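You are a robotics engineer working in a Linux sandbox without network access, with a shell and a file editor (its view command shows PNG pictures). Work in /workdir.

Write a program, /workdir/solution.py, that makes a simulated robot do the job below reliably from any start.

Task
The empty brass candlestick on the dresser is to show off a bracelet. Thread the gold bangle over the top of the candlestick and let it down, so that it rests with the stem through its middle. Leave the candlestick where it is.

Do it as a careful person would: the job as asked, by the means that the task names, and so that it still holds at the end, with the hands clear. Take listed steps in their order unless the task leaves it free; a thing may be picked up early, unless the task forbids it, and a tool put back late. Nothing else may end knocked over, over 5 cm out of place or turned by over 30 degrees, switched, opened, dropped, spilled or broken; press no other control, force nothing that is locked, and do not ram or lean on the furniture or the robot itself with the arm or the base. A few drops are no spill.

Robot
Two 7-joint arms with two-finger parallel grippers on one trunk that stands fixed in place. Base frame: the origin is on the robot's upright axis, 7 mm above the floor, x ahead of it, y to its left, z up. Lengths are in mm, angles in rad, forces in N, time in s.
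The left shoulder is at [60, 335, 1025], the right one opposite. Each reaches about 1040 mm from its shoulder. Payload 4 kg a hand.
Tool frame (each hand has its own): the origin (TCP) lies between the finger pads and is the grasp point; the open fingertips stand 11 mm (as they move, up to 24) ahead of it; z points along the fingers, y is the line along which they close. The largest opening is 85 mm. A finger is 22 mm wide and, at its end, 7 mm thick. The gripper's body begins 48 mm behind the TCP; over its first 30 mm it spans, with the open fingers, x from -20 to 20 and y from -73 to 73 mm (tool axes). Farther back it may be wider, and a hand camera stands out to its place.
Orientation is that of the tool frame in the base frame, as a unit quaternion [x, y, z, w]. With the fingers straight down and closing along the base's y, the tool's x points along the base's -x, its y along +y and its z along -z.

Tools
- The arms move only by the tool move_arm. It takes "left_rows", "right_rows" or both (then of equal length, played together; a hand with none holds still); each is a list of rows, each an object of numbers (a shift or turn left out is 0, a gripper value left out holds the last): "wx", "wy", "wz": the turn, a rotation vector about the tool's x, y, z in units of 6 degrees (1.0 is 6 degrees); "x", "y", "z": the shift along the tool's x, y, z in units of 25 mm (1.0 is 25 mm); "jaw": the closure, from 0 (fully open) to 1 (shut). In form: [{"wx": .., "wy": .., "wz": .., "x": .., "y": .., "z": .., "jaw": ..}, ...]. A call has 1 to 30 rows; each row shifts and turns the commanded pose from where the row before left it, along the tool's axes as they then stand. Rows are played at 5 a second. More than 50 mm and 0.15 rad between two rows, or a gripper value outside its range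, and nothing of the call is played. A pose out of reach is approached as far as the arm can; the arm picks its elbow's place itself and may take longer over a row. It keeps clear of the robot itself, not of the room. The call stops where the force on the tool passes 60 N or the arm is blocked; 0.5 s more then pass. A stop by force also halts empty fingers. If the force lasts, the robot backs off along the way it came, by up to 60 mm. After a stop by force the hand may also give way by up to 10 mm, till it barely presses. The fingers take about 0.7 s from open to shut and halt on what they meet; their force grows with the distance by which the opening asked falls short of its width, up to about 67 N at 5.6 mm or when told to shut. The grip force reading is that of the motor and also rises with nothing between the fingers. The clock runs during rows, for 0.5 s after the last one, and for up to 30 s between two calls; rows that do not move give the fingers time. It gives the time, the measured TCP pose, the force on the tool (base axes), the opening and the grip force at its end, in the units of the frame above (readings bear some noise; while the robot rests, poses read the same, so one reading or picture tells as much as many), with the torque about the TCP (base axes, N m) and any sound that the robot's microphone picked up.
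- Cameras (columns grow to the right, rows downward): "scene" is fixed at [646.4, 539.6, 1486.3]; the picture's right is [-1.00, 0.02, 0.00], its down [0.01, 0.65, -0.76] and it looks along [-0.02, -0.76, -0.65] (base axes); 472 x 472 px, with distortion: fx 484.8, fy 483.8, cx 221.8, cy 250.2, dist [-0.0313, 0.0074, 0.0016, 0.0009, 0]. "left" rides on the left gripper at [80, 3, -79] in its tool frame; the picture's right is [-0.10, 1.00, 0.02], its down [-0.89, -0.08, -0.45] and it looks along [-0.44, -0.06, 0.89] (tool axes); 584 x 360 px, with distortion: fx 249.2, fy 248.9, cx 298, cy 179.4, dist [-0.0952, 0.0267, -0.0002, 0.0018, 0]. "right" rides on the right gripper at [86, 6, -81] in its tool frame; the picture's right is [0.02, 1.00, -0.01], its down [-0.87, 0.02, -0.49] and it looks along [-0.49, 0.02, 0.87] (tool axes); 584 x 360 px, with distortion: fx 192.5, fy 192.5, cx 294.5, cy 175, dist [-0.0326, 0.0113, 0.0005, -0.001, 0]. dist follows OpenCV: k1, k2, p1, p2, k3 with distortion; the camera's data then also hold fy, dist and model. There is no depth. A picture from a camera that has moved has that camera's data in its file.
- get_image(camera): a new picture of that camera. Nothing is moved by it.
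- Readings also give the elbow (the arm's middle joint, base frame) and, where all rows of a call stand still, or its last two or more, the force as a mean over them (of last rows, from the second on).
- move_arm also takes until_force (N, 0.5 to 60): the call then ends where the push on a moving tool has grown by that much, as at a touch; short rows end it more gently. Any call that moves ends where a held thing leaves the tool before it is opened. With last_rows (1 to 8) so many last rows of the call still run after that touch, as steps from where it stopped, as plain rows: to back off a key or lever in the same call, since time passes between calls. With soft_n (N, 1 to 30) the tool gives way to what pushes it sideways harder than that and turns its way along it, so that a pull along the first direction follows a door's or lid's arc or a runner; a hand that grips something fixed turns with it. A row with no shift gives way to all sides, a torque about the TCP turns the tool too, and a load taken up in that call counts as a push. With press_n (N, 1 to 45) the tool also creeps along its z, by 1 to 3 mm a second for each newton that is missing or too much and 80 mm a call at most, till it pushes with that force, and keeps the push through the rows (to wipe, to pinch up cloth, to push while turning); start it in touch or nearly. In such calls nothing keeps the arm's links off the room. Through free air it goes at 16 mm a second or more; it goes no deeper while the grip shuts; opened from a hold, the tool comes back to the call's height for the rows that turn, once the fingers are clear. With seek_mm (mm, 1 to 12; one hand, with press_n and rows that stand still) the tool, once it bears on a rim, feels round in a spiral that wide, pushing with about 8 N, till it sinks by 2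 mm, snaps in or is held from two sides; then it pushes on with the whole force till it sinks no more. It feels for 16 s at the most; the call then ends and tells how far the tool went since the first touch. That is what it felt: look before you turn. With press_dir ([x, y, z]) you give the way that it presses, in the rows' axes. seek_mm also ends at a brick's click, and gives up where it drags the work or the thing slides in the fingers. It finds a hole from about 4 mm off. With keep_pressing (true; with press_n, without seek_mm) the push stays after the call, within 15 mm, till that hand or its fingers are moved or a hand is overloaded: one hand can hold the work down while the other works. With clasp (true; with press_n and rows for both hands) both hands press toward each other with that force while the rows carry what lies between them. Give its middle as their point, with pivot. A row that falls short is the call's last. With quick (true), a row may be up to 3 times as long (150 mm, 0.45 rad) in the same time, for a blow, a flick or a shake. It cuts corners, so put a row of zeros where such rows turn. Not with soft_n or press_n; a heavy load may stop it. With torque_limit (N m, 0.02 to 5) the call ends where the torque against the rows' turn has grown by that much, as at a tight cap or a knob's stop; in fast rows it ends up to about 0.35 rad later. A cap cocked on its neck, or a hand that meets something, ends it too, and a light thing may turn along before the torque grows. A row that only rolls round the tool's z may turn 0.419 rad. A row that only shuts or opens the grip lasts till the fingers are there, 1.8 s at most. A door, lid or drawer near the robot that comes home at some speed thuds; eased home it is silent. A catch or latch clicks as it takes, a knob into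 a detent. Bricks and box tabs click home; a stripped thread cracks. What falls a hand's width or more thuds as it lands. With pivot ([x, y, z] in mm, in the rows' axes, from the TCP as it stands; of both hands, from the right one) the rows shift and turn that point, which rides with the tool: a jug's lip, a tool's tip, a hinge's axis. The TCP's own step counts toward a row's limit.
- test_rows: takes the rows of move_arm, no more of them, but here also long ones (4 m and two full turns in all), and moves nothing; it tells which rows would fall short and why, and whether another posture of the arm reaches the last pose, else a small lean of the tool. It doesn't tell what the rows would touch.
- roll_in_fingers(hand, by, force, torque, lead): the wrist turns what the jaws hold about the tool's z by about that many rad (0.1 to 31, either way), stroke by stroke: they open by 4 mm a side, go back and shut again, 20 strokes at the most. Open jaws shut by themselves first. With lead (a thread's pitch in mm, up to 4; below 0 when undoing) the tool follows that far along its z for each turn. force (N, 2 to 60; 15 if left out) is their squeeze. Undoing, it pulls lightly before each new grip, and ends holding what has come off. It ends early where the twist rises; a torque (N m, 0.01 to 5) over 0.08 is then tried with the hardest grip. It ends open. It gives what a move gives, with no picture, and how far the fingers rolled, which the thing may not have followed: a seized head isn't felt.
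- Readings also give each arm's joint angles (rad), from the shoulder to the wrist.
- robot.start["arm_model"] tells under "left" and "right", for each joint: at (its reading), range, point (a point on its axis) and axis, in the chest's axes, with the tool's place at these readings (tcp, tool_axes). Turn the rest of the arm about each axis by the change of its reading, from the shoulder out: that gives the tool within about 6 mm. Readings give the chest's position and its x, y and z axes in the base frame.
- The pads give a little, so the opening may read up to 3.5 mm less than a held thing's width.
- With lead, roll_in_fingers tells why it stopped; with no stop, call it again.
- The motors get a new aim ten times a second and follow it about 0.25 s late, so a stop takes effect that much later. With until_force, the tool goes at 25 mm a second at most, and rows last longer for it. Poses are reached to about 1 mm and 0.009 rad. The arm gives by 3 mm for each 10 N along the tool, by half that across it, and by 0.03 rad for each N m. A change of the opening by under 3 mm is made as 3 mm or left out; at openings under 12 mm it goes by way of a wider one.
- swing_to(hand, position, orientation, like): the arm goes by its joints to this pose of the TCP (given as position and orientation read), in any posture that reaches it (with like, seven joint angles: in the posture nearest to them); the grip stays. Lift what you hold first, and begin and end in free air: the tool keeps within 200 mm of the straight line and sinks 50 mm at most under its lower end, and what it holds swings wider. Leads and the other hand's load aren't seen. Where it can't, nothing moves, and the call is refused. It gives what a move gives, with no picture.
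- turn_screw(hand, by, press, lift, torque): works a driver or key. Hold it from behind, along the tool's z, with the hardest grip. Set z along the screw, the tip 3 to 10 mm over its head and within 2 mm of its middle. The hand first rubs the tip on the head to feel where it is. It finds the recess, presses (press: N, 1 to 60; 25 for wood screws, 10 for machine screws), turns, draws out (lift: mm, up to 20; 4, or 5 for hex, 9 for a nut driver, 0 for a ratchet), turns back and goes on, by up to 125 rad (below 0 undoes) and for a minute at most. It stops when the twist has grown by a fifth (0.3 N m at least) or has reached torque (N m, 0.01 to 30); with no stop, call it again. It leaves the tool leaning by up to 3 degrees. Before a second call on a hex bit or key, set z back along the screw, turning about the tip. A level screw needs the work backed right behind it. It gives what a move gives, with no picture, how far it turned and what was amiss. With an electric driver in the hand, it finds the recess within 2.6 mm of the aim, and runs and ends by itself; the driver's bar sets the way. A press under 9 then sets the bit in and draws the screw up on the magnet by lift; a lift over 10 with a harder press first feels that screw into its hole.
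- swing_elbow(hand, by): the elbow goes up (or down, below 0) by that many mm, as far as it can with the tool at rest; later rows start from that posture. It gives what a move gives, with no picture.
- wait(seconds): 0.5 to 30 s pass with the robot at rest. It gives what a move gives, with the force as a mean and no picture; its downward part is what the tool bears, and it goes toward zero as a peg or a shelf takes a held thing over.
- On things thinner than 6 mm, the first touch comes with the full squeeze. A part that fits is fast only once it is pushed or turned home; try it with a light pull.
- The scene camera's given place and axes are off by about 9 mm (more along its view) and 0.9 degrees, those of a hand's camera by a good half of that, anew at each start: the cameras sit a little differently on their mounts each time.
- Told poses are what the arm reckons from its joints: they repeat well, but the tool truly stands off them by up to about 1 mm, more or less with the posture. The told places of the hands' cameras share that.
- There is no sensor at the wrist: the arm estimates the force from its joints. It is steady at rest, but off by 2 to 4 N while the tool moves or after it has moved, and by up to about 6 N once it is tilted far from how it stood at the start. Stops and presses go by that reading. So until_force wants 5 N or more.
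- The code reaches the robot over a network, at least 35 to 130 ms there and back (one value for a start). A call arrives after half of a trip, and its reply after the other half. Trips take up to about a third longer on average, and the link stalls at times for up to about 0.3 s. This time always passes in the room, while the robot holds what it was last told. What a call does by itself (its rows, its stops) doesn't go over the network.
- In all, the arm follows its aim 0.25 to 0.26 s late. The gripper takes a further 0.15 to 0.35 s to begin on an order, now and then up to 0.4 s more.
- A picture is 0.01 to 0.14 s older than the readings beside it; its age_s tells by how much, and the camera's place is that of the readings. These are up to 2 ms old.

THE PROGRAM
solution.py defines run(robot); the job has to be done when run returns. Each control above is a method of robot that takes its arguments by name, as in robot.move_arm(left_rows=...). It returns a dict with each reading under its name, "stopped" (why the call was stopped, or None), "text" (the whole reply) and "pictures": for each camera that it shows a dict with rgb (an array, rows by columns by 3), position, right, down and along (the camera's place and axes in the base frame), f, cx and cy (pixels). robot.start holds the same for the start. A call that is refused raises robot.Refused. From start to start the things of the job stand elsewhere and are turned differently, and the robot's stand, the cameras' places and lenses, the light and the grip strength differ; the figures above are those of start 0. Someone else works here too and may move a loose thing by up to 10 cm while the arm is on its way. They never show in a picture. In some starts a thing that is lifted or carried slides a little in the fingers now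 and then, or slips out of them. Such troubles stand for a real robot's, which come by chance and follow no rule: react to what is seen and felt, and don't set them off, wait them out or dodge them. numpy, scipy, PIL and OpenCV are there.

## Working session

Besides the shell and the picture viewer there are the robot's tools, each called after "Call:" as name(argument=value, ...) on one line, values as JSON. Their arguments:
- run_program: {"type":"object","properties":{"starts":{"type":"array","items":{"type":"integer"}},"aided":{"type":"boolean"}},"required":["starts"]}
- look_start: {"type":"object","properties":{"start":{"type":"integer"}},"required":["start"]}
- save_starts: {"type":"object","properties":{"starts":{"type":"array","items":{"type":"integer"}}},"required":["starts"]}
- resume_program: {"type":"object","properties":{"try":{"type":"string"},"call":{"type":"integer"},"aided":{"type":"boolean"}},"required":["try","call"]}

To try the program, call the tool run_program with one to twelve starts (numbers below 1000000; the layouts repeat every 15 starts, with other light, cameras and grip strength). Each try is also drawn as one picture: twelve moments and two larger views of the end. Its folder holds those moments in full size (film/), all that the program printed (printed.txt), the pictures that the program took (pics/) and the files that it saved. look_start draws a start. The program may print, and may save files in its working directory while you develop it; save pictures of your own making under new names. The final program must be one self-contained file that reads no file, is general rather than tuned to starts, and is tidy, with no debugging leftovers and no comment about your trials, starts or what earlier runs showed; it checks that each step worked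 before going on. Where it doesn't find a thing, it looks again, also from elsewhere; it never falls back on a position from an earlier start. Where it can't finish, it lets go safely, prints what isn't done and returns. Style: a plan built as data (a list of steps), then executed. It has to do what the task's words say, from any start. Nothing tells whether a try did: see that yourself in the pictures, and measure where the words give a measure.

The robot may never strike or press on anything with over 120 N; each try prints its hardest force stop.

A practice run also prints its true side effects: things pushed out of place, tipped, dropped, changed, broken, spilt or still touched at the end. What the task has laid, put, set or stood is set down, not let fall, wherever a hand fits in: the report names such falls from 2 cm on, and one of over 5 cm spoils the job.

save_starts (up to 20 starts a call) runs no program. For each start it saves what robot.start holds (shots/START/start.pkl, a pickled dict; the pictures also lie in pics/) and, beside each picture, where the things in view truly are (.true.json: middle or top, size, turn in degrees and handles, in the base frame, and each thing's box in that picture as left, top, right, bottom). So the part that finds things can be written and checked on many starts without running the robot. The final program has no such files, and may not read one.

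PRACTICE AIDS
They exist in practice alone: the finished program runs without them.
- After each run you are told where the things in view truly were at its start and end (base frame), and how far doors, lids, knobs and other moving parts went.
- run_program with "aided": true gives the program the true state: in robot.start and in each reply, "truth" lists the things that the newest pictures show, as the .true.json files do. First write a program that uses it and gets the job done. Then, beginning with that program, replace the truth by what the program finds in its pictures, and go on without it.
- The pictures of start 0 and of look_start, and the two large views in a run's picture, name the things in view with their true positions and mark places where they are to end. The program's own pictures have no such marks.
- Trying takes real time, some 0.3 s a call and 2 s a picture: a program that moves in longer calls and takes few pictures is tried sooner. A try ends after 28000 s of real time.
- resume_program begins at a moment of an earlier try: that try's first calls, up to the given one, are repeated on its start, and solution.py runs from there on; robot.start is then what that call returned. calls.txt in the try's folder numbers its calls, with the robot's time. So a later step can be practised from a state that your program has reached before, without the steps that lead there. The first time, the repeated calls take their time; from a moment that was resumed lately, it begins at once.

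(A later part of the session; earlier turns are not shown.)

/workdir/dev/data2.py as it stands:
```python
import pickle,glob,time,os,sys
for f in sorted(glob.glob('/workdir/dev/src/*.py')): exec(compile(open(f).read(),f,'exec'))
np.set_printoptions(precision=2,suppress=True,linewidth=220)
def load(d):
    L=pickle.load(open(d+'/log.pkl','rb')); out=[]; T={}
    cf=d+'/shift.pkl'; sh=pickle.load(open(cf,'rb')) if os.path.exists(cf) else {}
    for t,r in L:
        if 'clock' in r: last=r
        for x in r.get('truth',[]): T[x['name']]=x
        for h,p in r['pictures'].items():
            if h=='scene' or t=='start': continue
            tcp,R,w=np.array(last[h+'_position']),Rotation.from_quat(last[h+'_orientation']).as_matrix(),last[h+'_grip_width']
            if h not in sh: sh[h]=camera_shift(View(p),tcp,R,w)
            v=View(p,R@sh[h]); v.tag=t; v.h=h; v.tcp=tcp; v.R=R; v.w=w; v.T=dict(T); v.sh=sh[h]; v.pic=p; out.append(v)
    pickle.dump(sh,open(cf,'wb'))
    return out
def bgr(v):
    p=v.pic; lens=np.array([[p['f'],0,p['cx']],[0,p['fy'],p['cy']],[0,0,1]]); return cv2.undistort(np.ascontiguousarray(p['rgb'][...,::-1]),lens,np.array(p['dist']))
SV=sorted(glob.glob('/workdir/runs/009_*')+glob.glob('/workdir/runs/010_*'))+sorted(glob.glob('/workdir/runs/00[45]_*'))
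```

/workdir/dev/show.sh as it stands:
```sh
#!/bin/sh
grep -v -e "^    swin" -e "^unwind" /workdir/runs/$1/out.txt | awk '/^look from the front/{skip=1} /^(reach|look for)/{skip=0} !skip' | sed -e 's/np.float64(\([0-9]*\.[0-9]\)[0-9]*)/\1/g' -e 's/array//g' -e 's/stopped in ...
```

```bash
cd /workdir/dev && cat > tr.py <<'E'
from data2 import *
for d in sys.argv[1:]:
    print(d); last=None
    for v in load('/workdir/runs/'+d):
        b=v.T.get('bangle bracelet')
        if not b or (v.tag.startswith('look from') and last==b['centre']): continue
        last=b['centre']; print('  ',v.tag[:22].ljust(22),v.h[0],b['centre'],b['tilt'],'w',v.w,'' if v.tag.startswith('look from') else ((np.array(b['centre'])-v.tcp)@v.R).round(1))
E
python tr.py 013_start27 013_start18 013_start17; ./show.sh 013_start18 | grep -e thud -e "left the" -e "held thin"; ./show.sh 013_start17 260 | grep -A2 "^lay it"
```

```text
013_start27
   look from the front    l [691.0, 103.0, 753.0] 90 w 85.1 
   reach for the bangle   r [691.0, 103.0, 753.0] 90 w 26.0 [-42.9 -31.3 148.2]
   reach for the bangle   r [691.0, 103.0, 753.0] 90 w 26.0 [-28.2 -29.   61.3]
   reach for the bangle   r [729.0, 193.0, 753.0] 90 w 26.0 [74.1 -8.6 62.7]
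   reach for the bangle   r [729.0, 193.0, 753.0] 90 w 26.0 [-108.7  -29.6  102.3]
   reach for the bangle   r [729.0, 193.0, 753.0] 90 w 26.0 [-45.5 -29.4  45.2]
   reach for the bangle   r [729.0, 193.0, 753.0] 90 w 26.0 [-10.  -29.7  24.2]
   look from the front    l [752.0, 100.0, 753.0] 90 w 85.1 
   reach for the bangle   l [752.0, 100.0, 753.0] 90 w 26.5 [-41.7  32.9 138.6]
   reach for the bangle   l [752.0, 100.0, 753.0] 90 w 26.5 [-26.2  29.7  53.5]
   reach for the bangle   l [752.0, 100.0, 753.0] 90 w 26.5 [-11.4  29.7  24.4]
   hand it over           l [753.0, 97.0, 754.0] 89 w 5.5 [-6.1 29.2 22.1]
   look from the front    l [747.0, 107.0, 753.0] 90 w 85.1 
   reach for the bangle   l [747.0, 107.0, 753.0] 90 w 25.5 [-41.6  33.6 138.7]
   reach for the bangle   l [747.0, 107.0, 753.0] 90 w 25.5 [-25.3  27.8  52.8]
   reach for the bangle   l [747.0, 107.0, 753.0] 90 w 25.5 [-10.8  28.7  24.2]
   hand it over           l [748.0, 108.0, 753.0] 90 w 6.0 [-9.6 28.3 22.1]
   bring it over the cup  r [629.0, -53.0, 992.0] 92 w 63.2 [-4.7  0.3 11.1]
   bring it over the cup  r [650.0, -45.0, 956.0] 92 w 63.2 [-4.5  0.  10.5]
   let it down the stem   r [650.0, -46.0, 920.0] 92 w 63.2 [-4.7 -0.1 10.6]
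   let it down the stem   r [650.0, -46.0, 862.0] 92 w 63.2 [-4.4  1.  10.8]
   let it down the stem   r [650.0, -46.0, 804.0] 92 w 63.2 [-4.2  0.7 10.2]
   see that it lies round r [649.0, -47.0, 762.0] 90 w 80.0 [-197.2    2.3  137.5]
013_start18
   look from the front    l [757.0, -7.0, 764.0] 90 w 85.2 
   reach for the bangle   l [757.0, -7.0, 764.0] 90 w 26.4 [-39.5  33.5 142.8]
   reach for the bangle   l [757.0, -7.0, 764.0] 90 w 26.4 [-24.5  29.7  55.6]
   reach for the bangle   l [757.0, -7.0, 764.0] 90 w 26.4 [-10.5  29.4  25.5]
   hand it over           l [758.0, -6.0, 764.0] 90 w 5.3 [-9.2 29.1 22.9]
   look from the front    l [757.0, -8.0, 764.0] 90 w 85.2 
   reach for the bangle   l [757.0, -8.0, 764.0] 90 w 25.7 [-41.6  33.4 142.6]
   reach for the bangle   l [757.0, -8.0, 764.0] 90 w 25.7 [-24.2  29.4  54.4]
   reach for the bangle   l [757.0, -8.0, 764.0] 90 w 25.7 [-11.1  29.6  25.1]
   hand it over           l [759.0, -9.0, 764.0] 90 w 5.3 [-8.4 28.8 23.3]
   look from the front    l [716.0, -65.0, 764.0] 90 w 85.2 
   reach for the bangle   l [716.0, -65.0, 764.0] 90 w 25.9 [-41.1  32.5 143.3]
   reach for the bangle   l [716.0, -65.0, 764.0] 90 w 25.9 [-26.   29.5  54.2]
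   reach for the bangle   l [716.0, -65.0, 764.0] 90 w 25.9 [-11.6  29.6  24.8]
   hand it over           l [716.0, -66.0, 764.0] 90 w 5.3 [-8.7 29.2 23.3]
   bring it over the cup  r [659.0, -305.0, 1002.0] 90 w 61.2 [-4.7  2.   8. ]
   bring it over the cup  r [682.0, -304.0, 968.0] 90 w 61.2 [-5.2  1.3  8.7]
   let it down the stem   r [685.0, -304.0, 926.0] 90 w 61.2 [-4.2  1.9  8.6]
   let it down the stem   r [686.0, -303.0, 871.0] 90 w 61.2 [-4.1  1.4  8.6]
   let it down the stem   r [685.0, -303.0, 816.0] 90 w 61.2 [-4.3  1.9  8.7]
   see that it lies round r [684.0, -303.0, 773.0] 90 w 78.0 [-191.4    2.3  134.4]
013_start17
   look from the front    l [733.0, 154.0, 757.0] 90 w 85.0 
   reach for the bangle   l [733.0, 154.0, 757.0] 90 w 26.1 [-42.9  33.  131.1]
   reach for the bangle   l [776.0, 173.0, 757.0] 90 w 26.1 [-10.4 -15.5  54.3]
   look from the front    l [808.0, 188.0, 757.0] 90 w 85.0 
   reach for the bangle   l [808.0, 188.0, 757.0] 90 w 25.7 [-58.  -25.7 126.3]
   reach for the bangle   l [808.0, 188.0, 757.0] 90 w 25.7 [-23.1 -27.3  46.6]
   reach for the bangle   l [808.0, 188.0, 757.0] 90 w 25.7 [ -9.5 -28.4  23.8]
   look from the front    l [802.0, 185.0, 757.0] 90 w 84.6 
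   reach for the bangle   l [802.0, 185.0, 757.0] 90 w 25.7 [-57.3 -28.  132.2]
   reach for the bangle   l [802.0, 185.0, 757.0] 90 w 25.7 [-27.6 -28.1  52.7]
   reach for the bangle   l [802.0, 185.0, 757.0] 90 w 25.7 [-10.7 -29.   23.5]
   look from the front    l [711.0, 141.0, 757.0] 90 w 85.0 
   reach for the bangle   l [711.0, 141.0, 757.0] 90 w 26.1 [-48.8  31.9 137.5]
   reach for the bangle   l [711.0, 141.0, 757.0] 90 w 26.1 [-24.4  28.7  53.2]
   reach for the bangle   l [711.0, 141.0, 757.0] 90 w 26.1 [-10.6  29.4  23.3]
   hand it over           l [712.0, 140.0, 757.0] 90 w 5.1 [-8.4 27.3 22. ]
   bring it over the cup  r [800.0, 57.0, 989.0] 90 w 60.8 [-4.9  0.1 10.4]
   bring it over the cup  r [814.0, 71.0, 957.0] 90 w 60.8 [-4.4 -0.6  9.2]
   let it down the stem   r [815.0, 70.0, 919.0] 90 w 60.8 [-4.2  0.9  9.4]
   let it down the stem   r [814.0, 70.0, 863.0] 90 w 60.8 [-3.6  0.3  9.2]
   let it down the stem   r [814.0, 69.0, 807.0] 90 w 60.8 [-3.7  0.7  9.5]
   see that it lies round r [813.0, 69.0, 766.0] 90 w 78.4 [-193.1    2.1  134.9]
    move r 91.8 [754.0, -9.5, 868.0] F [0.0, 2.0, -0.2] w 48.5 [ 0.7  0.9  0.4  1.7  0.3 -0.6 -0.5] [ 330. -120. 1271.] stopped in row 5 (right hand): the held thing left the tool; the commanded  
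    move r 175.7 [729.8, -86.3, 947.8] F [-0.4, 3.2, 2.2] w 48.5 [ 0.6  0.7  0.4  1.9  0.3 -0.6 -0.5] [ 285. -167. 1341.] stopped in row 10 (right hand): the held thing left the tool; the commanded th
lay it where there is room ['left', '']
    move l 129.4 [751.5, 142.8, 810.7] F [3.1, 1.3, -1.7] w 0.0 [ 0.   0.9 -0.4  1.4  0.9  0.4 -0.7] [ 400.  323. 1273.] stopped in row 5 (left hand): the held thing left the tool; the commanded p 
  => (([807.8, 187.4, 755.5]), radius=28.5) (([820.1,  69.5, 752.9]), height=178.1) None cpu 0.2
--
lay it where there is room ['left', '']
    move l 200.6 [697.6, 123.6, 791.2] F [2.3, 0.9, -1.2] w 0.0 [ 0.1  0.9 -0.3  1.6  1.   0.3 -0.9] [ 382.  295. 1293.] stopped in row 7 (left hand): the held thing left the tool; the commanded p 
  => (([802.9, 184.8, 755.7]), radius=28.5) (([820.8,  69.2, 753.1]), height=177.2) None cpu 0.2
```

```bash
cd /workdir/dev && wc -l src/*.py && cat src/a_see.py
```

```text
  392 src/a_see.py
  374 src/b_move.py
  359 src/c_job.py
 1125 total
"""Threads the gold bangle over the brass candlestick and lets it down onto the candlestick's foot.

Both hand cameras survey the dresser. One hand (the helper) pinches the bangle's wall and raises it a little, so that
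the other (the carrier) can take it across its diameter, level and deep in the pads. The carrier brings it over the
cup and down the stem. Lengths are in mm, headings and tilts in degrees.
"""
from typing import Callable, NamedTuple

import cv2
import numpy as np
from scipy import ndimage
from scipy.optimize import minimize
from scipy.spatial import cKDTree
from scipy.spatial.transform import Rotation

UP = np.array([0.0, 0.0, 1.0])


class Setback(Exception):
    """A step did not have its effect; the job needs a new look and a new plan."""


# ---------------------------------------------------------------------------------------------------------------------
# Pictures
# ---------------------------------------------------------------------------------------------------------------------

def polish(score, start, steps):
    """Climbs from `start` to the nearest maximum of `score`; gives its place and its value."""
    start, steps = np.asarray(start, float), np.asarray(steps, float)
    simplex = np.vstack([np.zeros(len(start)), np.eye(len(start))])
    best = minimize(lambda u: -score(start + u * steps), simplex[0], method="Nelder-Mead",
                    options=dict(initial_simplex=simplex, xatol=0.03, fatol=1e-3, maxfev=300))
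    return start + best.x * steps, -best.fun


def circle(count):
    angles = np.linspace(0, 2 * np.pi, count, endpoint=False)
    return np.column_stack([np.cos(angles), np.sin(angles), np.zeros(count)])


def disc(radius):
    size = 2 * int(round(radius)) + 1
    return cv2.getStructuringElement(cv2.MORPH_ELLIPSE, (size, size))


def level_distance(a, b):
    return np.linalg.norm(np.asarray(a)[..., :2] - np.asarray(b)[..., :2], axis=-1)


class Grid:
    """Level cells over the space in front of the robot; rows run along x and columns along y."""

    def __init__(self, cell):
        self.cell = cell
        self.xy = np.moveaxis(np.mgrid[440:1160:cell, -780:780:cell], 0, -1).astype(float)
        self.shape = self.xy.shape[:2]

    def at(self, z):
        return np.dstack([self.xy, np.full(self.shape, z)])


FINE, COARSE = Grid(3), Grid(5)


class View:
    """An undistorted picture with its camera's pose. Colour is kept as log ratios, which shade hardly changes."""

    def __init__(self, picture, shift=0.0):
        self.f = picture["f"]
        lens = np.array([[self.f, 0, picture["cx"]], [0, picture.get("fy", self.f), picture["cy"]], [0, 0, 1]])
        rgb = np.ascontiguousarray(picture["rgb"])
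        maps = cv2.initUndistortRectifyMap(lens, np.asarray(picture.get("dist", np.zeros(5)), float), None, lens,
                                           rgb.shape[1::-1], cv2.CV_32FC1)
        rgb = cv2.remap(rgb, *maps, cv2.INTER_CUBIC, borderMode=cv2.BORDER_REPLICATE).astype(np.float32)
        soft = cv2.GaussianBlur(rgb, (0, 0), 0.7) + 12
        self.light = np.log(soft.mean(2) - 4)
        self.red = np.log(soft[..., 0] / soft[..., 1])
        self.gold = np.log(soft[..., 1] / soft[..., 2])
        self.place = np.asarray(picture["position"], float) + shift
        self.matrix = lens @ np.array([picture["right"], picture["down"], picture["along"]])

    def pixels(self, points):
        h = (points - self.place) @ self.matrix.T
        return np.where(h[..., 2:] > 1, h[..., :2] / np.maximum(h[..., 2:], 1), -99.0)

    def sample(self, image, points):
        """The image's values at 3-D points; NaN outside the picture."""
        uv = self.pixels(points)
        return ndimage.map_coordinates(image, [uv[..., 1], uv[..., 0]], order=1, cval=np.nan)

    def flatten(self, image, grid, z, border=cv2.BORDER_CONSTANT):
        """The image as it falls on the grid's cells at height z."""
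        steps = np.column_stack([[0, grid.cell, 0], [grid.cell, 0, 0], np.r_[grid.xy[0, 0], z] - self.place])
        return cv2.warpPerspective(image, self.matrix @ steps, grid.shape[::-1],
                                   flags=cv2.INTER_LINEAR | cv2.WARP_INVERSE_MAP, borderMode=border)

    def distance(self, point):
        return np.linalg.norm(point - self.place, axis=-1)


def camera_shift(view, tcp, axes, opening):
    """How far a hand camera truly sits from its told place (tool axes), judged by the edges of the open pads."""
    face, inner, outer, rear, tip = opening / 2, opening / 2 + 1.55, opening / 2 + 7.17, -26.4, 10
    edges = [((11, inner, rear + 2), (11, inner, tip - 3), (0, 1.2, 0)),        # from, to, toward the lighter side
             ((11, outer, rear + 2), (11, outer, tip - 11), (0, -1.2, 0)),
             ((11, inner + 1, rear), (11, outer - 1, rear), (0, 0, 1.3)),
             ((-8, face, tip), (8, face, tip), (0, 0, 2.2)),
             ((-9.8, face, rear + 6), (-9.8, face, tip - 3), (0, -1.2, 0))]
    along = np.array([np.linspace(a, b, 8) for a, b, _ in edges])
    across = np.array([c for _, _, c in edges])[:, None]
    pairs = np.array([along + across, along - across]).reshape(2, -1, 3)
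    pairs = np.concatenate([pairs, pairs * [1, -1, 1]], axis=1)

    def contrast(shift):
        light = view.sample(view.light, tcp + (pairs - shift[..., None, None, :]) @ axes.T)
        return np.nan_to_num(np.tanh((light[..., 0, :] - light[..., 1, :]) / 0.8)).mean(-1)

    shifts = np.mgrid[-15:15.1:1.5, -15:15.1:1.5, -22.5:22.6:1.5].reshape(3, -1).T
    shift, score = polish(contrast, shifts[np.argmax(contrast(shifts))], [0.7] * 3)
    return shift if score > 0.4 else None


# ---------------------------------------------------------------------------------------------------------------------
# The bangle
# ---------------------------------------------------------------------------------------------------------------------

TUBE = 0.18                         # the bangle's thickness per unit of its mid-line radius
RING_POINTS = circle(48)
RING_SEEN = 0.3                     # least ring_score of a bangle in a close view


class Bangle(NamedTuple):
    centre: np.ndarray
    radius: float                   # of its mid-line

    @property
    def thickness(self):
        return TUBE * self.radius

    @property
    def width(self):
        return 2 * self.radius + self.thickness


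def ring_map(view, z, radii):
    """For each radius and each fine cell: how well a thin gold ring round that cell, at height z, fits the picture."""
    gold = view.flatten(view.gold, FINE, z, cv2.BORDER_REPLICATE)
    thin = np.tanh(cv2.morphologyEx(gold, cv2.MORPH_TOPHAT, disc(12 / FINE.cell)) / 0.2)
    reach = np.linalg.norm(np.mgrid[-20:21, -20:21], axis=0) * FINE.cell

    def band(radius):
        weights = np.exp(-0.5 * ((reach - radius) / 1.8) ** 2)
        return cv2.filter2D(thin, -1, (weights / weights.sum()).astype(np.float32))

    return np.array([band(r) - np.maximum(band(r - 12), band(r + 12)) for r in radii])


def ring_score(view, centre, radius):
    """From 0 to 1: how clearly a circle is more golden than what lies just inside and outside it."""
    width = np.hypot(0.2 * radius, 2.2 * view.distance(centre) / view.f)
    across = radius + width * np.array([-1.3, -0.9, -0.5, -0.17, 0.17, 0.5, 0.9, 1.3])
    gold = view.sample(view.gold, centre + across[:, None, None] * RING_POINTS)
    inside, crest, outside = [0.4, 0.4, 0.2] @ gold[:3], gold[3:5].mean(0), [0.2, 0.4, 0.4] @ gold[5:]
    ridge = np.sqrt(np.maximum(crest - inside, 0) * np.maximum(crest - outside, 0))
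    return np.nan_to_num(np.tanh(ridge / 0.4)).mean()


def find_bangle(views, heights):
    """The lying bangle, as several distant views agree on it, at one of these heights; or None."""
    middle, radii = np.mean(heights), np.arange(22, 46, 2.0)
    maps = [ring_map(view, middle, radii) for view in views]
    votes = [cv2.GaussianBlur(cv2.dilate(np.maximum(m.max(0) - 0.2, 0), disc(2)), (0, 0), 2.5) for m in maps]

    def seen_at(view, z):
        """The affine map from the cells at height z to those that cover them at the middle height."""
        scale = (view.place[2] - middle) / (view.place[2] - z)
        row, column = (1 - scale) * (view.place[:2] - FINE.xy[0, 0]) / FINE.cell
        return np.array([[scale, 0, column], [0, scale, row]])

    def best_at(z):
        layers = np.array([cv2.warpAffine(vote, seen_at(view, z), FINE.shape[::-1],
                                          flags=cv2.INTER_LINEAR | cv2.WARP_INVERSE_MAP)
                           for view, vote in zip(views, votes)])
        agreed = layers.sum(0) - layers.max(0)
        cell = np.unravel_index(agreed.argmax(), FINE.shape)
        return agreed[cell], z, cell, np.argmax(layers[:, cell[0], cell[1]])

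    support, z, cell, clearest = max(map(best_at, heights))
    if support < 0.04 * len(views):
        return None
    transform = seen_at(views[clearest], z)
    column, row = np.maximum(transform @ [cell[1], cell[0], 1], 5).astype(int)
    fits = maps[clearest][:, row - 5:row + 6, column - 5:column + 6].max((1, 2))
    return Bangle(np.r_[FINE.xy[cell], z], radii[fits.argmax()] / transform[0, 0])


def refind_bangle(view, bangle, within, leeway=0.14):
    """The bangle in one close view, at its expected height and at most `within` from its expected place; or None.

    Its size may be off by about the share `leeway`.
    """
    radii = bangle.radius * np.linspace(1 - leeway, 1 + leeway, 5)
    fits = ring_map(view, bangle.centre[2], radii)
    fits[:, level_distance(FINE.xy, bangle.centre) > within] = -1
    size, row, column = np.unravel_index(fits.argmax(), fits.shape)
    (x, y, radius), score = polish(lambda u: ring_score(view, np.r_[u[:2], bangle.centre[2]], u[2]),
                                   [*FINE.xy[row, column], radii[size]], [1.5, 1.5, 7 * leeway])
    return Bangle(np.array([x, y, bangle.centre[2]]), radius) if score > RING_SEEN else None


# ---------------------------------------------------------------------------------------------------------------------
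# The candlestick
# ---------------------------------------------------------------------------------------------------------------------

# The turned shape, in units of the candlestick's height: (height, radius) along the stem, then the radii of its ends.
STEM = np.array([(0.25, 0.068), (0.31, 0.08), (0.40, 0.057), (0.48, 0.036), (0.54, 0.058), (0.60, 0.034),
                 (0.70, 0.052), (0.80, 0.037), (0.88, 0.066), (0.94, 0.068), (1.0, 0.069)])
FOOT, CUP, SOCKET = 0.19, 0.069, 0.05
CANDLESTICK_SEEN = 0.3              # least candlestick_score of a candlestick
COLLAR_SEEN = 0.7                   # least collar_score of a bangle that lies round the stem


class Candlestick(NamedTuple):
    base: np.ndarray                # the middle of its underside
    height: float

    def at(self, share):
        """The point of its axis at this share of its height."""
        return self.base + share * self.height * UP


def outline_score(view, bases, height, blur):
    """From -1 to 1: how much of a candlestick's outline shows as the edge of something brass, `blur` to each side."""
    bases = np.asarray(bases)[..., None, :]
    away = (bases - view.place) * [1, 1, 0]
    away = away / (np.linalg.norm(away, axis=-1, keepdims=True) + 1e-6)
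    side, stem = np.cross(away, UP), np.ones((len(STEM), 1))
    outward = np.concatenate([side * stem, -side * stem, (away + side) / 2 ** 0.5, away, (away - side) / 2 ** 0.5,
                              circle(16) + 0 * away], axis=-2)
    levels, radii = (np.vstack([STEM, STEM, [(1, CUP)] * 3, [(0.01, FOOT)] * 16]) * height).T[..., None]
    inside = view.sample(view.gold, bases + levels * UP + np.maximum(radii - blur, 0) * outward)
    outside = view.sample(view.gold, bases + levels * UP + (radii + blur) * outward)
    return np.nan_to_num(np.tanh((inside - outside) / 0.35)).mean(-1)


def candlestick_score(view, bases, height, blur):
    """The outline_score, and a smaller part for how clearly the cup's rim is lighter than the empty socket."""
    cups = np.asarray(bases)[..., None, :] + height * UP
    rim, hole = (view.sample(view.light, cups + (SOCKET * height + off) * circle(16)) for off in (1.5, -1.5))
    return outline_score(view, bases, height, blur) + 0.3 * np.nan_to_num(np.tanh((rim - hole) / 0.4)).mean(-1)


def collar_score(view, stick):
    """Up to 1: how clearly a light ring with shade just inside it lies on the foot, where the stem does not hide it."""
    away = (stick.base - view.place)[:2]
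    arc = RING_POINTS[RING_POINTS[:, :2] @ away < 0.6 * np.linalg.norm(away)] * stick.height
    centres = stick.at(0.065) + np.mgrid[-14:15, -14:15, 0:1].reshape(3, -1).T[:, None]

    def fit(radius):
        crest, shade = (view.sample(view.light, centres + share * radius * arc) for share in (1, 0.83))
        return np.nan_to_num(np.tanh((crest - shade) / 0.2)).mean(1).max()

    return max(map(fit, np.linspace(0.14, 0.175, 6)))


def best_candlestick(views, bases, heights, blur):
    """The candlestick that fits the views best, searched from these places and heights; or None."""
    def search(score, places, sizes, width):
        fits = np.array([sum(score(view, places, size, width) for view in views) for size in sizes])
        size, place = np.unravel_index(fits.argmax(), fits.shape)
        return places[place], sizes[size]

    def fit(u):
        return np.mean([candlestick_score(view, np.r_[u[:2], base[2]], u[2], blur) for view in views])

    if not len(bases):
        return None
    base, height = search(outline_score, bases, heights, 2 * blur)
    near = base + np.mgrid[-10:11:2, -10:11:2, 0:1].reshape(3, -1).T
    base, height = search(candlestick_score, near, height + np.arange(-10, 11, 5), blur)
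    (x, y, height), score = polish(fit, [*base[:2], height], [1, 1, 3])
    return Candlestick(np.array([x, y, base[2]]), height) if score > CANDLESTICK_SEEN else None


def find_candlestick(views, top):
    """The candlestick standing anywhere at height `top`, as several distant views agree on it; or None."""
    def brass(view):
        gold = view.flatten(view.gold, COARSE, top, cv2.BORDER_REPLICATE)
        return cv2.morphologyEx(gold, cv2.MORPH_TOPHAT, np.ones((41, 41))) > 0.25

    bases = COARSE.at(top)[np.sum([brass(view) for view in views], axis=0) >= max(2, len(views) // 3)]
    return best_candlestick(views, bases, np.arange(150, 245, 15), 4)


def refind_candlestick(views, stick, within):
    """The candlestick in close views, at most `within` from where it is expected; or None."""
    bases = FINE.at(stick.base[2])[level_distance(FINE.xy, stick.base) < within]
    return best_candlestick(views, bases, [stick.height], 2.5)


# ---------------------------------------------------------------------------------------------------------------------
# What else stands on the dresser
# ---------------------------------------------------------------------------------------------------------------------

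def backdrop(view, points):
    """Mask of the pixels that look like most of those at the given points do."""
    channels = [cv2.GaussianBlur(channel, (0, 0), 0.8) for channel in (view.red, view.gold, view.light)]
    samples = np.array([view.sample(channel, points) for channel in channels]).T
    samples = samples[np.isfinite(samples[:, 0])]
    if len(samples) < 30:
        return np.zeros(view.gold.shape, np.float32)
    tolerance = np.array([0.075, 0.085, 0.6])
    usual = samples[np.argmax(cKDTree(samples / tolerance).query_ball_point(samples / tolerance, 0.5,
                                                                            return_length=True))]
    alike = np.linalg.norm((np.dstack(channels) - usual) / tolerance, axis=2) < 1.15
    return cv2.morphologyEx(alike.astype(np.float32), cv2.MORPH_OPEN, disc(2))


class Room:
    """The dresser's top, the wall behind it, and the space that the things on the top may fill.

    A thing stands wherever the top was not seen bare, and rises from there through the space that no picture shows
    to be empty. Right above its footprint that takes two sights of bare wood, as pale things look like the wall.
    """
    LAYER, TALL, TALLEST, OVERHANG = 6, 260, 620, 45

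    def __init__(self, views, top, known):
        """`known` lists (centre, radius) of things that are handled apart and left out here."""
        self.top = top
        middle = np.mgrid[640:960:16, -450:451:25, top:top + 0.5].reshape(3, -1).T
        woods = [backdrop(view, middle) for view in views]

        def sights(masks, z):
            return sum(view.flatten(mask, COARSE, z) > 0.5 for view, mask in zip(views, masks))

        count = sights(woods, top)
        bare = count >= 2
        self.axes, self.low, self.high = self.rectangle(bare)
        self.low[0] = self.rectangle(count > 0.4 * len(views))[1][0]    # the drawers pass for the top in a few views
        either = [np.maximum(wood, self.wall(view)) for view, wood in zip(views, woods)]
        others = np.all([self.inset(COARSE.xy) > -self.OVERHANG]
                        + [level_distance(COARSE.xy, centre) > radius for centre, radius in known], axis=0)
        layer = (~bare & others & (self.inset(COARSE.xy) > 22)).astype(np.uint8)
        layer = cv2.morphologyEx(layer, cv2.MORPH_OPEN, np.ones((3, 3)))
        footprint = cv2.dilate(layer, disc(1)) > 0
        near = (cv2.dilate(layer, disc(self.OVERHANG / COARSE.cell)) > 0) & others
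        points = [np.empty((0, 3))]
        for height in range(self.LAYER, self.TALLEST, self.LAYER):
            hidden = sights(either, top + height) == 0
            if height < self.TALL:
                hidden |= footprint & (sights(woods, top + height) < 2)
            layer = cv2.dilate(layer, np.ones((3, 3))) & near & hidden
            if height > 12:
                points.append(COARSE.at(top + height)[layer > 0])
        self.tree = cKDTree(np.vstack(points))

    @staticmethod
    def rectangle(bare):
        """The top's axes (rearward, lengthwise) and its lower and upper bounds along them."""
        labels, _ = ndimage.label(cv2.morphologyEx(bare.astype(np.uint8), cv2.MORPH_OPEN, disc(2)))
        sizes = np.bincount(labels.ravel(), minlength=2)[1:]
        if sizes.max() * COARSE.cell ** 2 < 300 ** 2:
            raise Setback("the dresser's top was not seen")
        cells = COARSE.xy[labels == 1 + sizes.argmax()]
        turn = np.radians((cv2.minAreaRect(cells.astype(np.float32))[2] + 45) % 90 - 45)
        axes = np.array([[np.cos(turn), np.sin(turn)], [-np.sin(turn), np.cos(turn)]])
        along = cells @ axes.T
        strips = ((along - along.min(0)) // 10).astype(int)[:, ::-1]
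        (front, rear), (right, left) = (ndimage.extrema(along[:, i], strips[:, i], np.unique(strips[:, i]))[:2]
                                        for i in (0, 1))
        return axes, np.r_[np.median(front), np.percentile(right, 20)], np.r_[np.median(rear), np.percentile(left, 80)]

    def inset(self, points):
        """How far each point lies inside the top's edges."""
        along = points[..., :2] @ self.axes.T
        return np.minimum(along - self.low, self.high - along).min(-1)

    def wall(self, view):
        """Mask of the pixels that show the bare wall."""
        def on_wall(lengthwise, height):
            return np.r_[[self.high[0], lengthwise] @ self.axes, self.top + height]

        mask = backdrop(view, np.array([on_wall(y, z) for y in range(-500, 501, 40) for z in range(80, 400, 40)]))
        edge = np.cross(*[view.matrix @ (on_wall(y, 0) - view.place) for y in (-500, 500)])
        rows, columns = np.indices(mask.shape)
        return mask * (edge[0] * columns + edge[1] * rows + edge[2] > 0)

    def distance(self, points):
        """How far each point is from the wall and from the things; 150 mm at most."""
        things = self.tree.query(points, distance_upper_bound=150)[0] - COARSE.cell / 2
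        return np.minimum(np.minimum(things, 150), self.high[0] + 15 - points[:, :2] @ self.axes[0])
```

```bash
cd /workdir/dev && cat src/b_move.py
```

```text
# ---------------------------------------------------------------------------------------------------------------------
# Hands and arms
# ---------------------------------------------------------------------------------------------------------------------

OPEN = 85.3
PINCH_OPENING = 26
HELP_TILT = 25
CARRY_TILT = 63                     # flat enough for the hand and its camera to pass beside the cup
HANDOVER_LIFT = 15


def forward(heading):
    return np.array([np.cos(np.radians(heading)), np.sin(np.radians(heading)), 0])


def fingertip(opening):
    """How far the fingertips stand ahead of the TCP."""
    return np.sqrt(57.5 ** 2 - (opening / 2 - 5.5) ** 2) - 33


class Pose(NamedTuple):
    """A hand with its camera on top, tilted from straight down toward its heading; its point `grip` is at `point`."""
    point: np.ndarray
    heading: float
    tilt: float
    grip: np.ndarray = np.zeros(3)
    opening: float = OPEN

    @property
    def axes(self):
        (ch, ct), (sh, st) = np.cos(np.radians(self[1:3])), np.sin(np.radians(self[1:3]))
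        return np.array([[ct * ch, sh, st * ch], [ct * sh, -ch, st * sh], [st, 0, -ct]])

    @property
    def tcp(self):
        return self.point - self.axes @ self.grip

    def moved(self, up=0.0, back=0.0):
        return self._replace(point=self.point + up * UP - back * forward(self.heading))

    def about(self, grip):
        """The same pose, told by another point of the tool."""
        return self._replace(point=self.tcp + self.axes @ grip, grip=grip)


def trace(poses, step):
    """The way through these poses, without the first, in parts of at most `step` mm and 7 degrees."""
    way = []
    for a, b in zip(poses, poses[1:]):
        a = a.about(b.grip)
        shift, turn, lean = b.point - a.point, b.heading - a.heading, b.tilt - a.tilt
        parts = int(np.ceil(max(np.linalg.norm(shift) / step, np.hypot(turn, lean) / 7, 1)))
        way += [b._replace(point=a.point + s * shift, heading=a.heading + s * turn, tilt=a.tilt + s * lean)
                for s in np.arange(1, parts + 1) / parts]
    return way


def pinch_pose(bangle, heading, tilt, side):
    """The pads' lower corners on the top, astride the bangle's wall; its middle is to the right for side 1."""
    pose = Pose(bangle.centre, heading, tilt, opening=PINCH_OPENING)
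    from_corner = bangle.thickness / 2 * UP + (45 - tilt) / 10 * forward(heading)
    return pose._replace(grip=[-11, side * bangle.radius, fingertip(bangle.thickness)] + from_corner @ pose.axes)


def carry_pose(bangle, point, heading):
    """The pads on both sides of the level bangle, whose middle is at `point`."""
    grip = np.array([-3, 0, fingertip(bangle.width) - 10])
    return Pose(point, heading, CARRY_TILT, grip, min(OPEN, bangle.width + 16))


def hand_balls(opening):
    """Balls (x, y, z, radius; tool frame) that cover the hand, its cameras and the wrist."""
    pad, tip = opening / 2, fingertip(opening)
    finger, knuckle = np.array([0, pad + 17, tip - 48, 14]), np.array([0, 50 + pad / 5, -68 - pad / 3, 14])
    half = [(5, pad + 4, tip - 6, 7), (-5, pad + 4, tip - 6, 7), (0, pad + 6, tip - 19, 11),
            (0, pad + 11, tip - 33, 13), finger, (finger + knuckle) / 2, knuckle, (0, 26, -72, 23), (57, 22, -152, 30)]
    middle = [(-28, 0, -100, 27), (76, 0, -102, 29)] + [(0, 0, -z, 40 + z / 50) for z in range(115, 345, 28)]
    return np.vstack([half, np.multiply(half, [1, -1, 1, 1]), middle])


class Link:
    """The robot's controls and its newest readings."""

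    def __init__(self, robot):
        self.robot, self.readings = robot, robot.start

    def order(self, control, **arguments):
        """Calls a control that moves; gives why it was stopped, or None."""
        try:
            self.readings = getattr(self.robot, control)(**arguments)
        except self.robot.Refused as refusal:
            raise Setback(f"{control} was refused ({refusal})") from refusal
        return self.readings["stopped"]

    def play(self, rows, **options):
        """Plays rows of any length, given by hand; gives why they were stopped, or None."""
        count = max(map(len, rows.values()))
        for first in range(0, count, 30):
            parts = {hand + "_rows": (some + [{}] * count)[first:min(first + 30, count)] for hand, some in rows.items()}
            stopped = self.order("move_arm", **parts, **options)
            if stopped:
                return stopped
        return None


class Arm:
    def __init__(self, link, name):
        self.link, self.name, self.side = link, name, 1 if name == "left" else -1
        start = link.robot.start
        model, chest = start["arm_model"][name], np.array(start["chest axes"])
        self.angles, self.ranges = np.array(model["at"]), np.array(model["range"])
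        self.points = np.vstack([model["point"], model["tcp"]]) @ chest + start["chest position"]
        self.lines = np.vstack([model["axis"], model["tool_axes"]]) @ chest
        self.shoulder = self.points[1]
        self.upper_arm, self.forearm, self.hand_length = np.linalg.norm(np.diff(self.points[1::2], axis=0), axis=1)
        self.park = Pose(np.array([520.0, 350 * self.side, 1300]), -10 * self.side, 20)
        self.camera_shift = None
        self.missed = []            # places that the wrist was sent to and did not get to
        self.held = 0.0             # the width of what the fingers hold
        self.taken_at = None        # the pose in which that can be laid down again
        self.way_out = []           # rising poses that lead the hand clear of what it works on

    def reading(self, name):
        return np.array(self.link.readings[f"{self.name}_{name}"])

    @property
    def axes(self):
        return Rotation.from_quat(self.reading("orientation")).as_matrix()

    @property
    def pose(self):
        axes = self.axes
        heading, tilt = np.degrees([np.arctan2(axes[0, 1], -axes[1, 1]), np.arctan2(axes[2, 0], -axes[2, 2])])
        return Pose(self.reading("position"), heading, tilt, opening=float(self.reading("grip_width")))

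    def bearing(self, point):
        x, y, _ = point - self.shoulder
        return np.degrees(np.arctan2(y, x))

    def wrist(self, pose):
        return pose.point - pose.axes @ (pose.grip + self.hand_length * UP)

    def reaches(self, pose):
        wrist = self.wrist(pose)
        return (265 < np.linalg.norm(wrist - self.shoulder) < self.upper_arm + self.forearm - 4
                and all(np.linalg.norm(wrist - place) > 30 for place in self.missed))

    def eased(self, pose):
        """The pose, with the hand straightened out just far enough for the arm to reach it; or None."""
        turn, lean = self.bearing(pose.point) - pose.heading, 76 - pose.tilt
        trials = (pose._replace(heading=pose.heading + s * turn, tilt=pose.tilt + s * lean)
                  for s in np.linspace(0, 1, 26))
        return next(filter(self.reaches, trials), None)

    def balls(self, pose):
        """Balls (x, y, z, radius) that cover the hand, and the forearm with the elbow up or half to either side."""
        hand, wrist = hand_balls(pose.opening), self.wrist(pose)
        hand[:, :3] = pose.tcp + hand[:, :3] @ pose.axes.T
        span = np.linalg.norm(self.shoulder - wrist)
        inward, aside = (self.shoulder - wrist) / span, forward(self.bearing(wrist) - 90)
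        bend = np.arccos(np.clip((span ** 2 + self.forearm ** 2 - self.upper_arm ** 2) / (2 * span * self.forearm),
                                 -1, 1))
        elbows = np.array([(0, 1), (0.7, 0.7), (-0.7, 0.7)]) @ [aside, np.cross(inward, aside)]
        lines = np.cos(bend) * inward + np.sin(bend) * elbows
        return np.vstack([hand] + [np.c_[wrist + along * lines, [48] * 3] for along in (50, 100, 150, 200)])

    def posture(self, pose):
        """Joint angles that reach the pose with the elbow up and a little outward."""
        angles = np.array([-0.5, 0.3, -1, 1, 0, 1.5, 0])
        for remaining in range(80, 0, -1):
            points, lines = self.points.copy(), self.lines.copy()
            for i in range(7):
                turn = Rotation.from_rotvec(lines[i] * (angles[i] - self.angles[i]))
                points[i:], lines[i:] = points[i] + turn.apply(points[i:] - points[i]), turn.apply(lines[i:])
            error = np.r_[(pose.tcp - points[7]) / 300, Rotation.from_matrix(pose.axes @ lines[7:]).as_rotvec()]
            jacobian = np.hstack([np.cross(lines[:7], points[7] - points[:7]) / 300, lines[:7]]).T
            inverse = jacobian.T @ np.linalg.inv(jacobian @ jacobian.T + 1e-3 * np.eye(6))
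            elbow = np.r_[np.cross(lines[:3], points[3] - points[:3]) @ [0, 0.3 * self.side, 1] / 800, np.zeros(4)]
            change = inverse @ error + (elbow - inverse @ jacobian @ elbow) * (remaining > 10)
            angles = np.clip(angles + change * 0.3 / max(0.3, np.abs(change).max()), *(self.ranges + [0.03, -0.03]).T)
        return angles

    def rows(self, poses, step):
        tcp, axes, rows = self.reading("position"), self.axes, []
        for pose in trace([self.pose, *poses], step):
            shift = (pose.tcp - tcp) @ axes / 25
            turn = Rotation.from_matrix(axes.T @ pose.axes).as_rotvec(degrees=True) / 6
            rows.append(dict(zip(("x", "y", "z", "wx", "wy", "wz"), np.r_[shift, turn].tolist())))
            tcp, axes = pose.tcp, pose.axes
        return rows

    def check_hold(self):
        if self.held and self.reading("grip_width") < max(self.held - 6, self.held / 2):
            self.held = 0.0
            raise Setback(f"the bangle has slipped out of the {self.name} hand")

    def check_at(self, pose):
        if np.linalg.norm(self.reading("position") - pose.tcp) > 8:
            self.missed.append(self.wrist(pose))
            raise Setback(f"the {self.name} hand did not get where it was sent")

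    def follow(self, *poses, step=35, touch=None):
        """Moves through the poses. With `touch` (N) it ends at a touch, and tells whether there was one."""
        stopped = self.link.play({self.name: self.rows(poses, step)}, **({"until_force": touch} if touch else {}))
        self.check_hold()
        if stopped and not (touch and "force" in stopped):
            raise Setback(f"the {self.name} hand was {stopped}")
        if not stopped:
            self.check_at(poses[-1])
        return bool(stopped)

    def unwind(self):
        """Swings through free air to the parking pose, in a posture from which all joints can go far either way."""
        self.link.order("swing_to", hand=self.name, position=self.park.tcp.tolist(),
                        orientation=Rotation.from_matrix(self.park.axes).as_quat().tolist(),
                        like=self.posture(self.park).tolist())
        self.check_at(self.park)

    def set_jaws(self, opening):
        """Drives the fingers toward this opening; gives the one at which they halt."""
        rows = {self.name: [{"jaw": float(np.clip(1 - opening / OPEN, 0, 1))}]}
        if self.link.play(rows):
            self.link.play(rows)
        return float(self.reading("grip_width"))

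    def open(self, opening):
        self.held = 0.0
        if self.set_jaws(opening) < opening - 5:
            raise Setback(f"the {self.name} hand did not open")

    def look(self):
        picture = self.link.robot.get_image(camera=self.name)["pictures"][self.name]
        if self.camera_shift is None and self.pose.opening > OPEN - 2:
            self.camera_shift = camera_shift(View(picture), self.reading("position"), self.axes, self.pose.opening)
        return View(picture, 0.0 if self.camera_shift is None else self.axes @ self.camera_shift)


# ---------------------------------------------------------------------------------------------------------------------
# Finding room for the hands
# ---------------------------------------------------------------------------------------------------------------------

AMPLE, ENOUGH, NONE = 30, 8, -8     # gaps to things, whose mapped shapes err on the large side


class Choice(NamedTuple):
    gap: float = -np.inf
    strain: float = 0.0             # what else speaks against it
    how: object = None

    @property
    def cost(self):
        return max(AMPLE - self.gap, 0) ** 2 / AMPLE + self.strain


def strain(degrees):
    return 0.05 * abs(degrees) + 0.002 * degrees ** 2


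def best(choices):
    return min(choices, key=lambda choice: choice.cost, default=Choice())


def pinch_way(arm, pose):
    """From the pose for a first look at the bangle down to the pinch."""
    return [arm.eased(pose.moved(up=120, back=20)), arm.eased(pose.moved(up=35)), pose]


def carry_way(pose):
    """From where the carrier waits, beside the helper, to where it takes the bangle."""
    return [pose.moved(up=30, back=70), pose]


def stem_way(arm, stick, pose):
    """From the pose for a look at the cup, through the bangle, down the stem to the foot."""
    foot = pose._replace(point=stick.at(0.1))
    rise = 0.9 * stick.height
    poses = [foot.moved(up=rise + 60, back=25)] + [foot.moved(up=up) for up in np.linspace(rise + 25, 0, 11)]
    return [arm.eased(pose) for pose in poses] if arm.reaches(foot) else [None]


def arms_gap(helper, pinch, carrier, carry):
    """The gap, seen from above, between the helper's arm and the carrier, which has to come down beside it."""
    line, balls = np.linspace(helper.wrist(pinch), helper.shoulder, 20), carrier.balls(carry)
    return (level_distance(balls[:, None], line) - balls[:, 3:]).min() - 70


class Space(NamedTuple):
    room: Room
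    stick: Candlestick = None

    def gaps(self, arm, poses, load=0.0):
        """For each pose, the least gap between the things and the hand, which bears a ring of radius `load`."""
        balls = np.array([arm.balls(pose) for pose in poses])
        if load:
            balls = np.hstack([balls, [np.c_[pose.point + load * circle(8), np.full(8, 5)] for pose in poses]])
        points = balls[..., :3].reshape(-1, 3)
        distance = self.room.distance(points)
        if self.stick:
            share = (points[:, 2] - self.stick.base[2]) / self.stick.height
            radius = np.interp(share, [0, 0.14], [FOOT, STEM[:, 1].max()]) * self.stick.height
            aside = np.maximum(level_distance(points, self.stick.base) - radius, 0)
            distance = np.minimum(distance, np.hypot(aside, np.maximum(share - 1, 0) * self.stick.height))
        return (distance.reshape(len(poses), -1) - balls[..., 3]).min(1)

    def gap(self, arm, way):
        """The least gap along a way; minus infinity if the arm cannot go it."""
        if not all(pose and arm.reaches(pose) for pose in way):
            return -np.inf
        return self.gaps(arm, way[:1] + trace(way, 25)).min()

    def route(self, arm, goal, load=0.0):
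        """The lowest free way from where the hand is: up, across and down to the goal."""
        start = arm.pose.about(goal.grip)
        routes = []
        for lift in range(40, 600, 40):
            corners = [arm.eased(end.moved(up=max(0, self.room.top + lift - end.point[2]))) for end in (start, goal)]
            if all(corners):
                gaps = self.gaps(arm, [start] + trace([start, *corners, goal], 20), load)
                if gaps.min() > min(gaps[0], gaps[-1], 0) + NONE:
                    routes.append(((np.maximum(AMPLE - gaps, 0) ** 2).sum() + lift / 2, corners + [goal]))
        if not routes:
            raise Setback(f"there is no free way for the {arm.name} hand")
        return min(routes, key=lambda route: route[0])[1]

    def threading(self, carrier, bangle):
        """The heading with which the carrier best goes down the stem."""
        def choice(turn):
            way = stem_way(carrier, self.stick, carry_pose(bangle, self.stick.base, bearing + turn))
            return Choice(Space(self.room).gap(carrier, way), strain(turn) + strain(bearing) / 2, bearing + turn)

        bearing = carrier.bearing(self.stick.base)
        return best(map(choice, range(-70, 71, 2)))

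    def handover(self, carrier, helper, bangle):
        """The carrier's heading with which it best takes the bangle from the helper, who stands square to it."""
        def choice(turn):
            heading = carrier.bearing(bangle.centre) + turn
            pinch = pinch_pose(bangle, heading - 90 * helper.side, HELP_TILT, helper.side)
            if not -10 <= heading * helper.side <= 95 or not helper.reaches(pinch.moved(up=35)):
                return Choice()
            carry = carry_pose(bangle, bangle.centre + HANDOVER_LIFT * UP, heading)
            way = carry_way(carry)
            gap = min(self.gap(helper, pinch_way(helper, pinch)), arms_gap(helper, pinch, carrier, way[0]),
                      self.gap(carrier, [way[0].moved(up=100), *way, carry.moved(up=100)]))
            return Choice(gap, strain(turn), heading)

        return best(map(choice, range(-60, 61, 5)))

    def pinching(self, arm, bangle, tilt, side):
        """The heading with which this hand best pinches the bangle, or lays it down."""
        def choice(turn):
            pose = pinch_pose(bangle, arm.bearing(bangle.centre) + turn, tilt, side)
            if not arm.reaches(pose.moved(up=35, back=-10)):
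                return Choice()
            return Choice(self.gap(arm, pinch_way(arm, pose)), strain(turn), (arm, pose.heading, tilt, side))

        return best(map(choice, range(-80, 81, 10)))

    def free_spot(self, carrier, helper, bangle, pinch):
        """A near place with room for the handover, and the heading with which the pinching hand lays it there."""
        def choice(spot):
            moved = bangle._replace(centre=spot)
            laying = self.pinching(arm, moved, tilt, side)
            if laying.gap < ENOUGH:
                return Choice()
            return Choice(min(laying.gap, self.handover(carrier, helper, moved).gap),
                          0.02 * level_distance(spot, bangle.centre), (spot, laying.how[1]))

        arm, _, tilt, side = pinch
        spots = np.mgrid[620:760:45, -250:251:50, 0:1].reshape(3, -1).T + bangle.centre[2] * UP
        free = (self.room.inset(spots) > 85) & (self.room.distance(spots + 15 * UP) > 60)
        return best(map(choice, spots[free & (level_distance(spots, self.stick.base) > 100)]))
```

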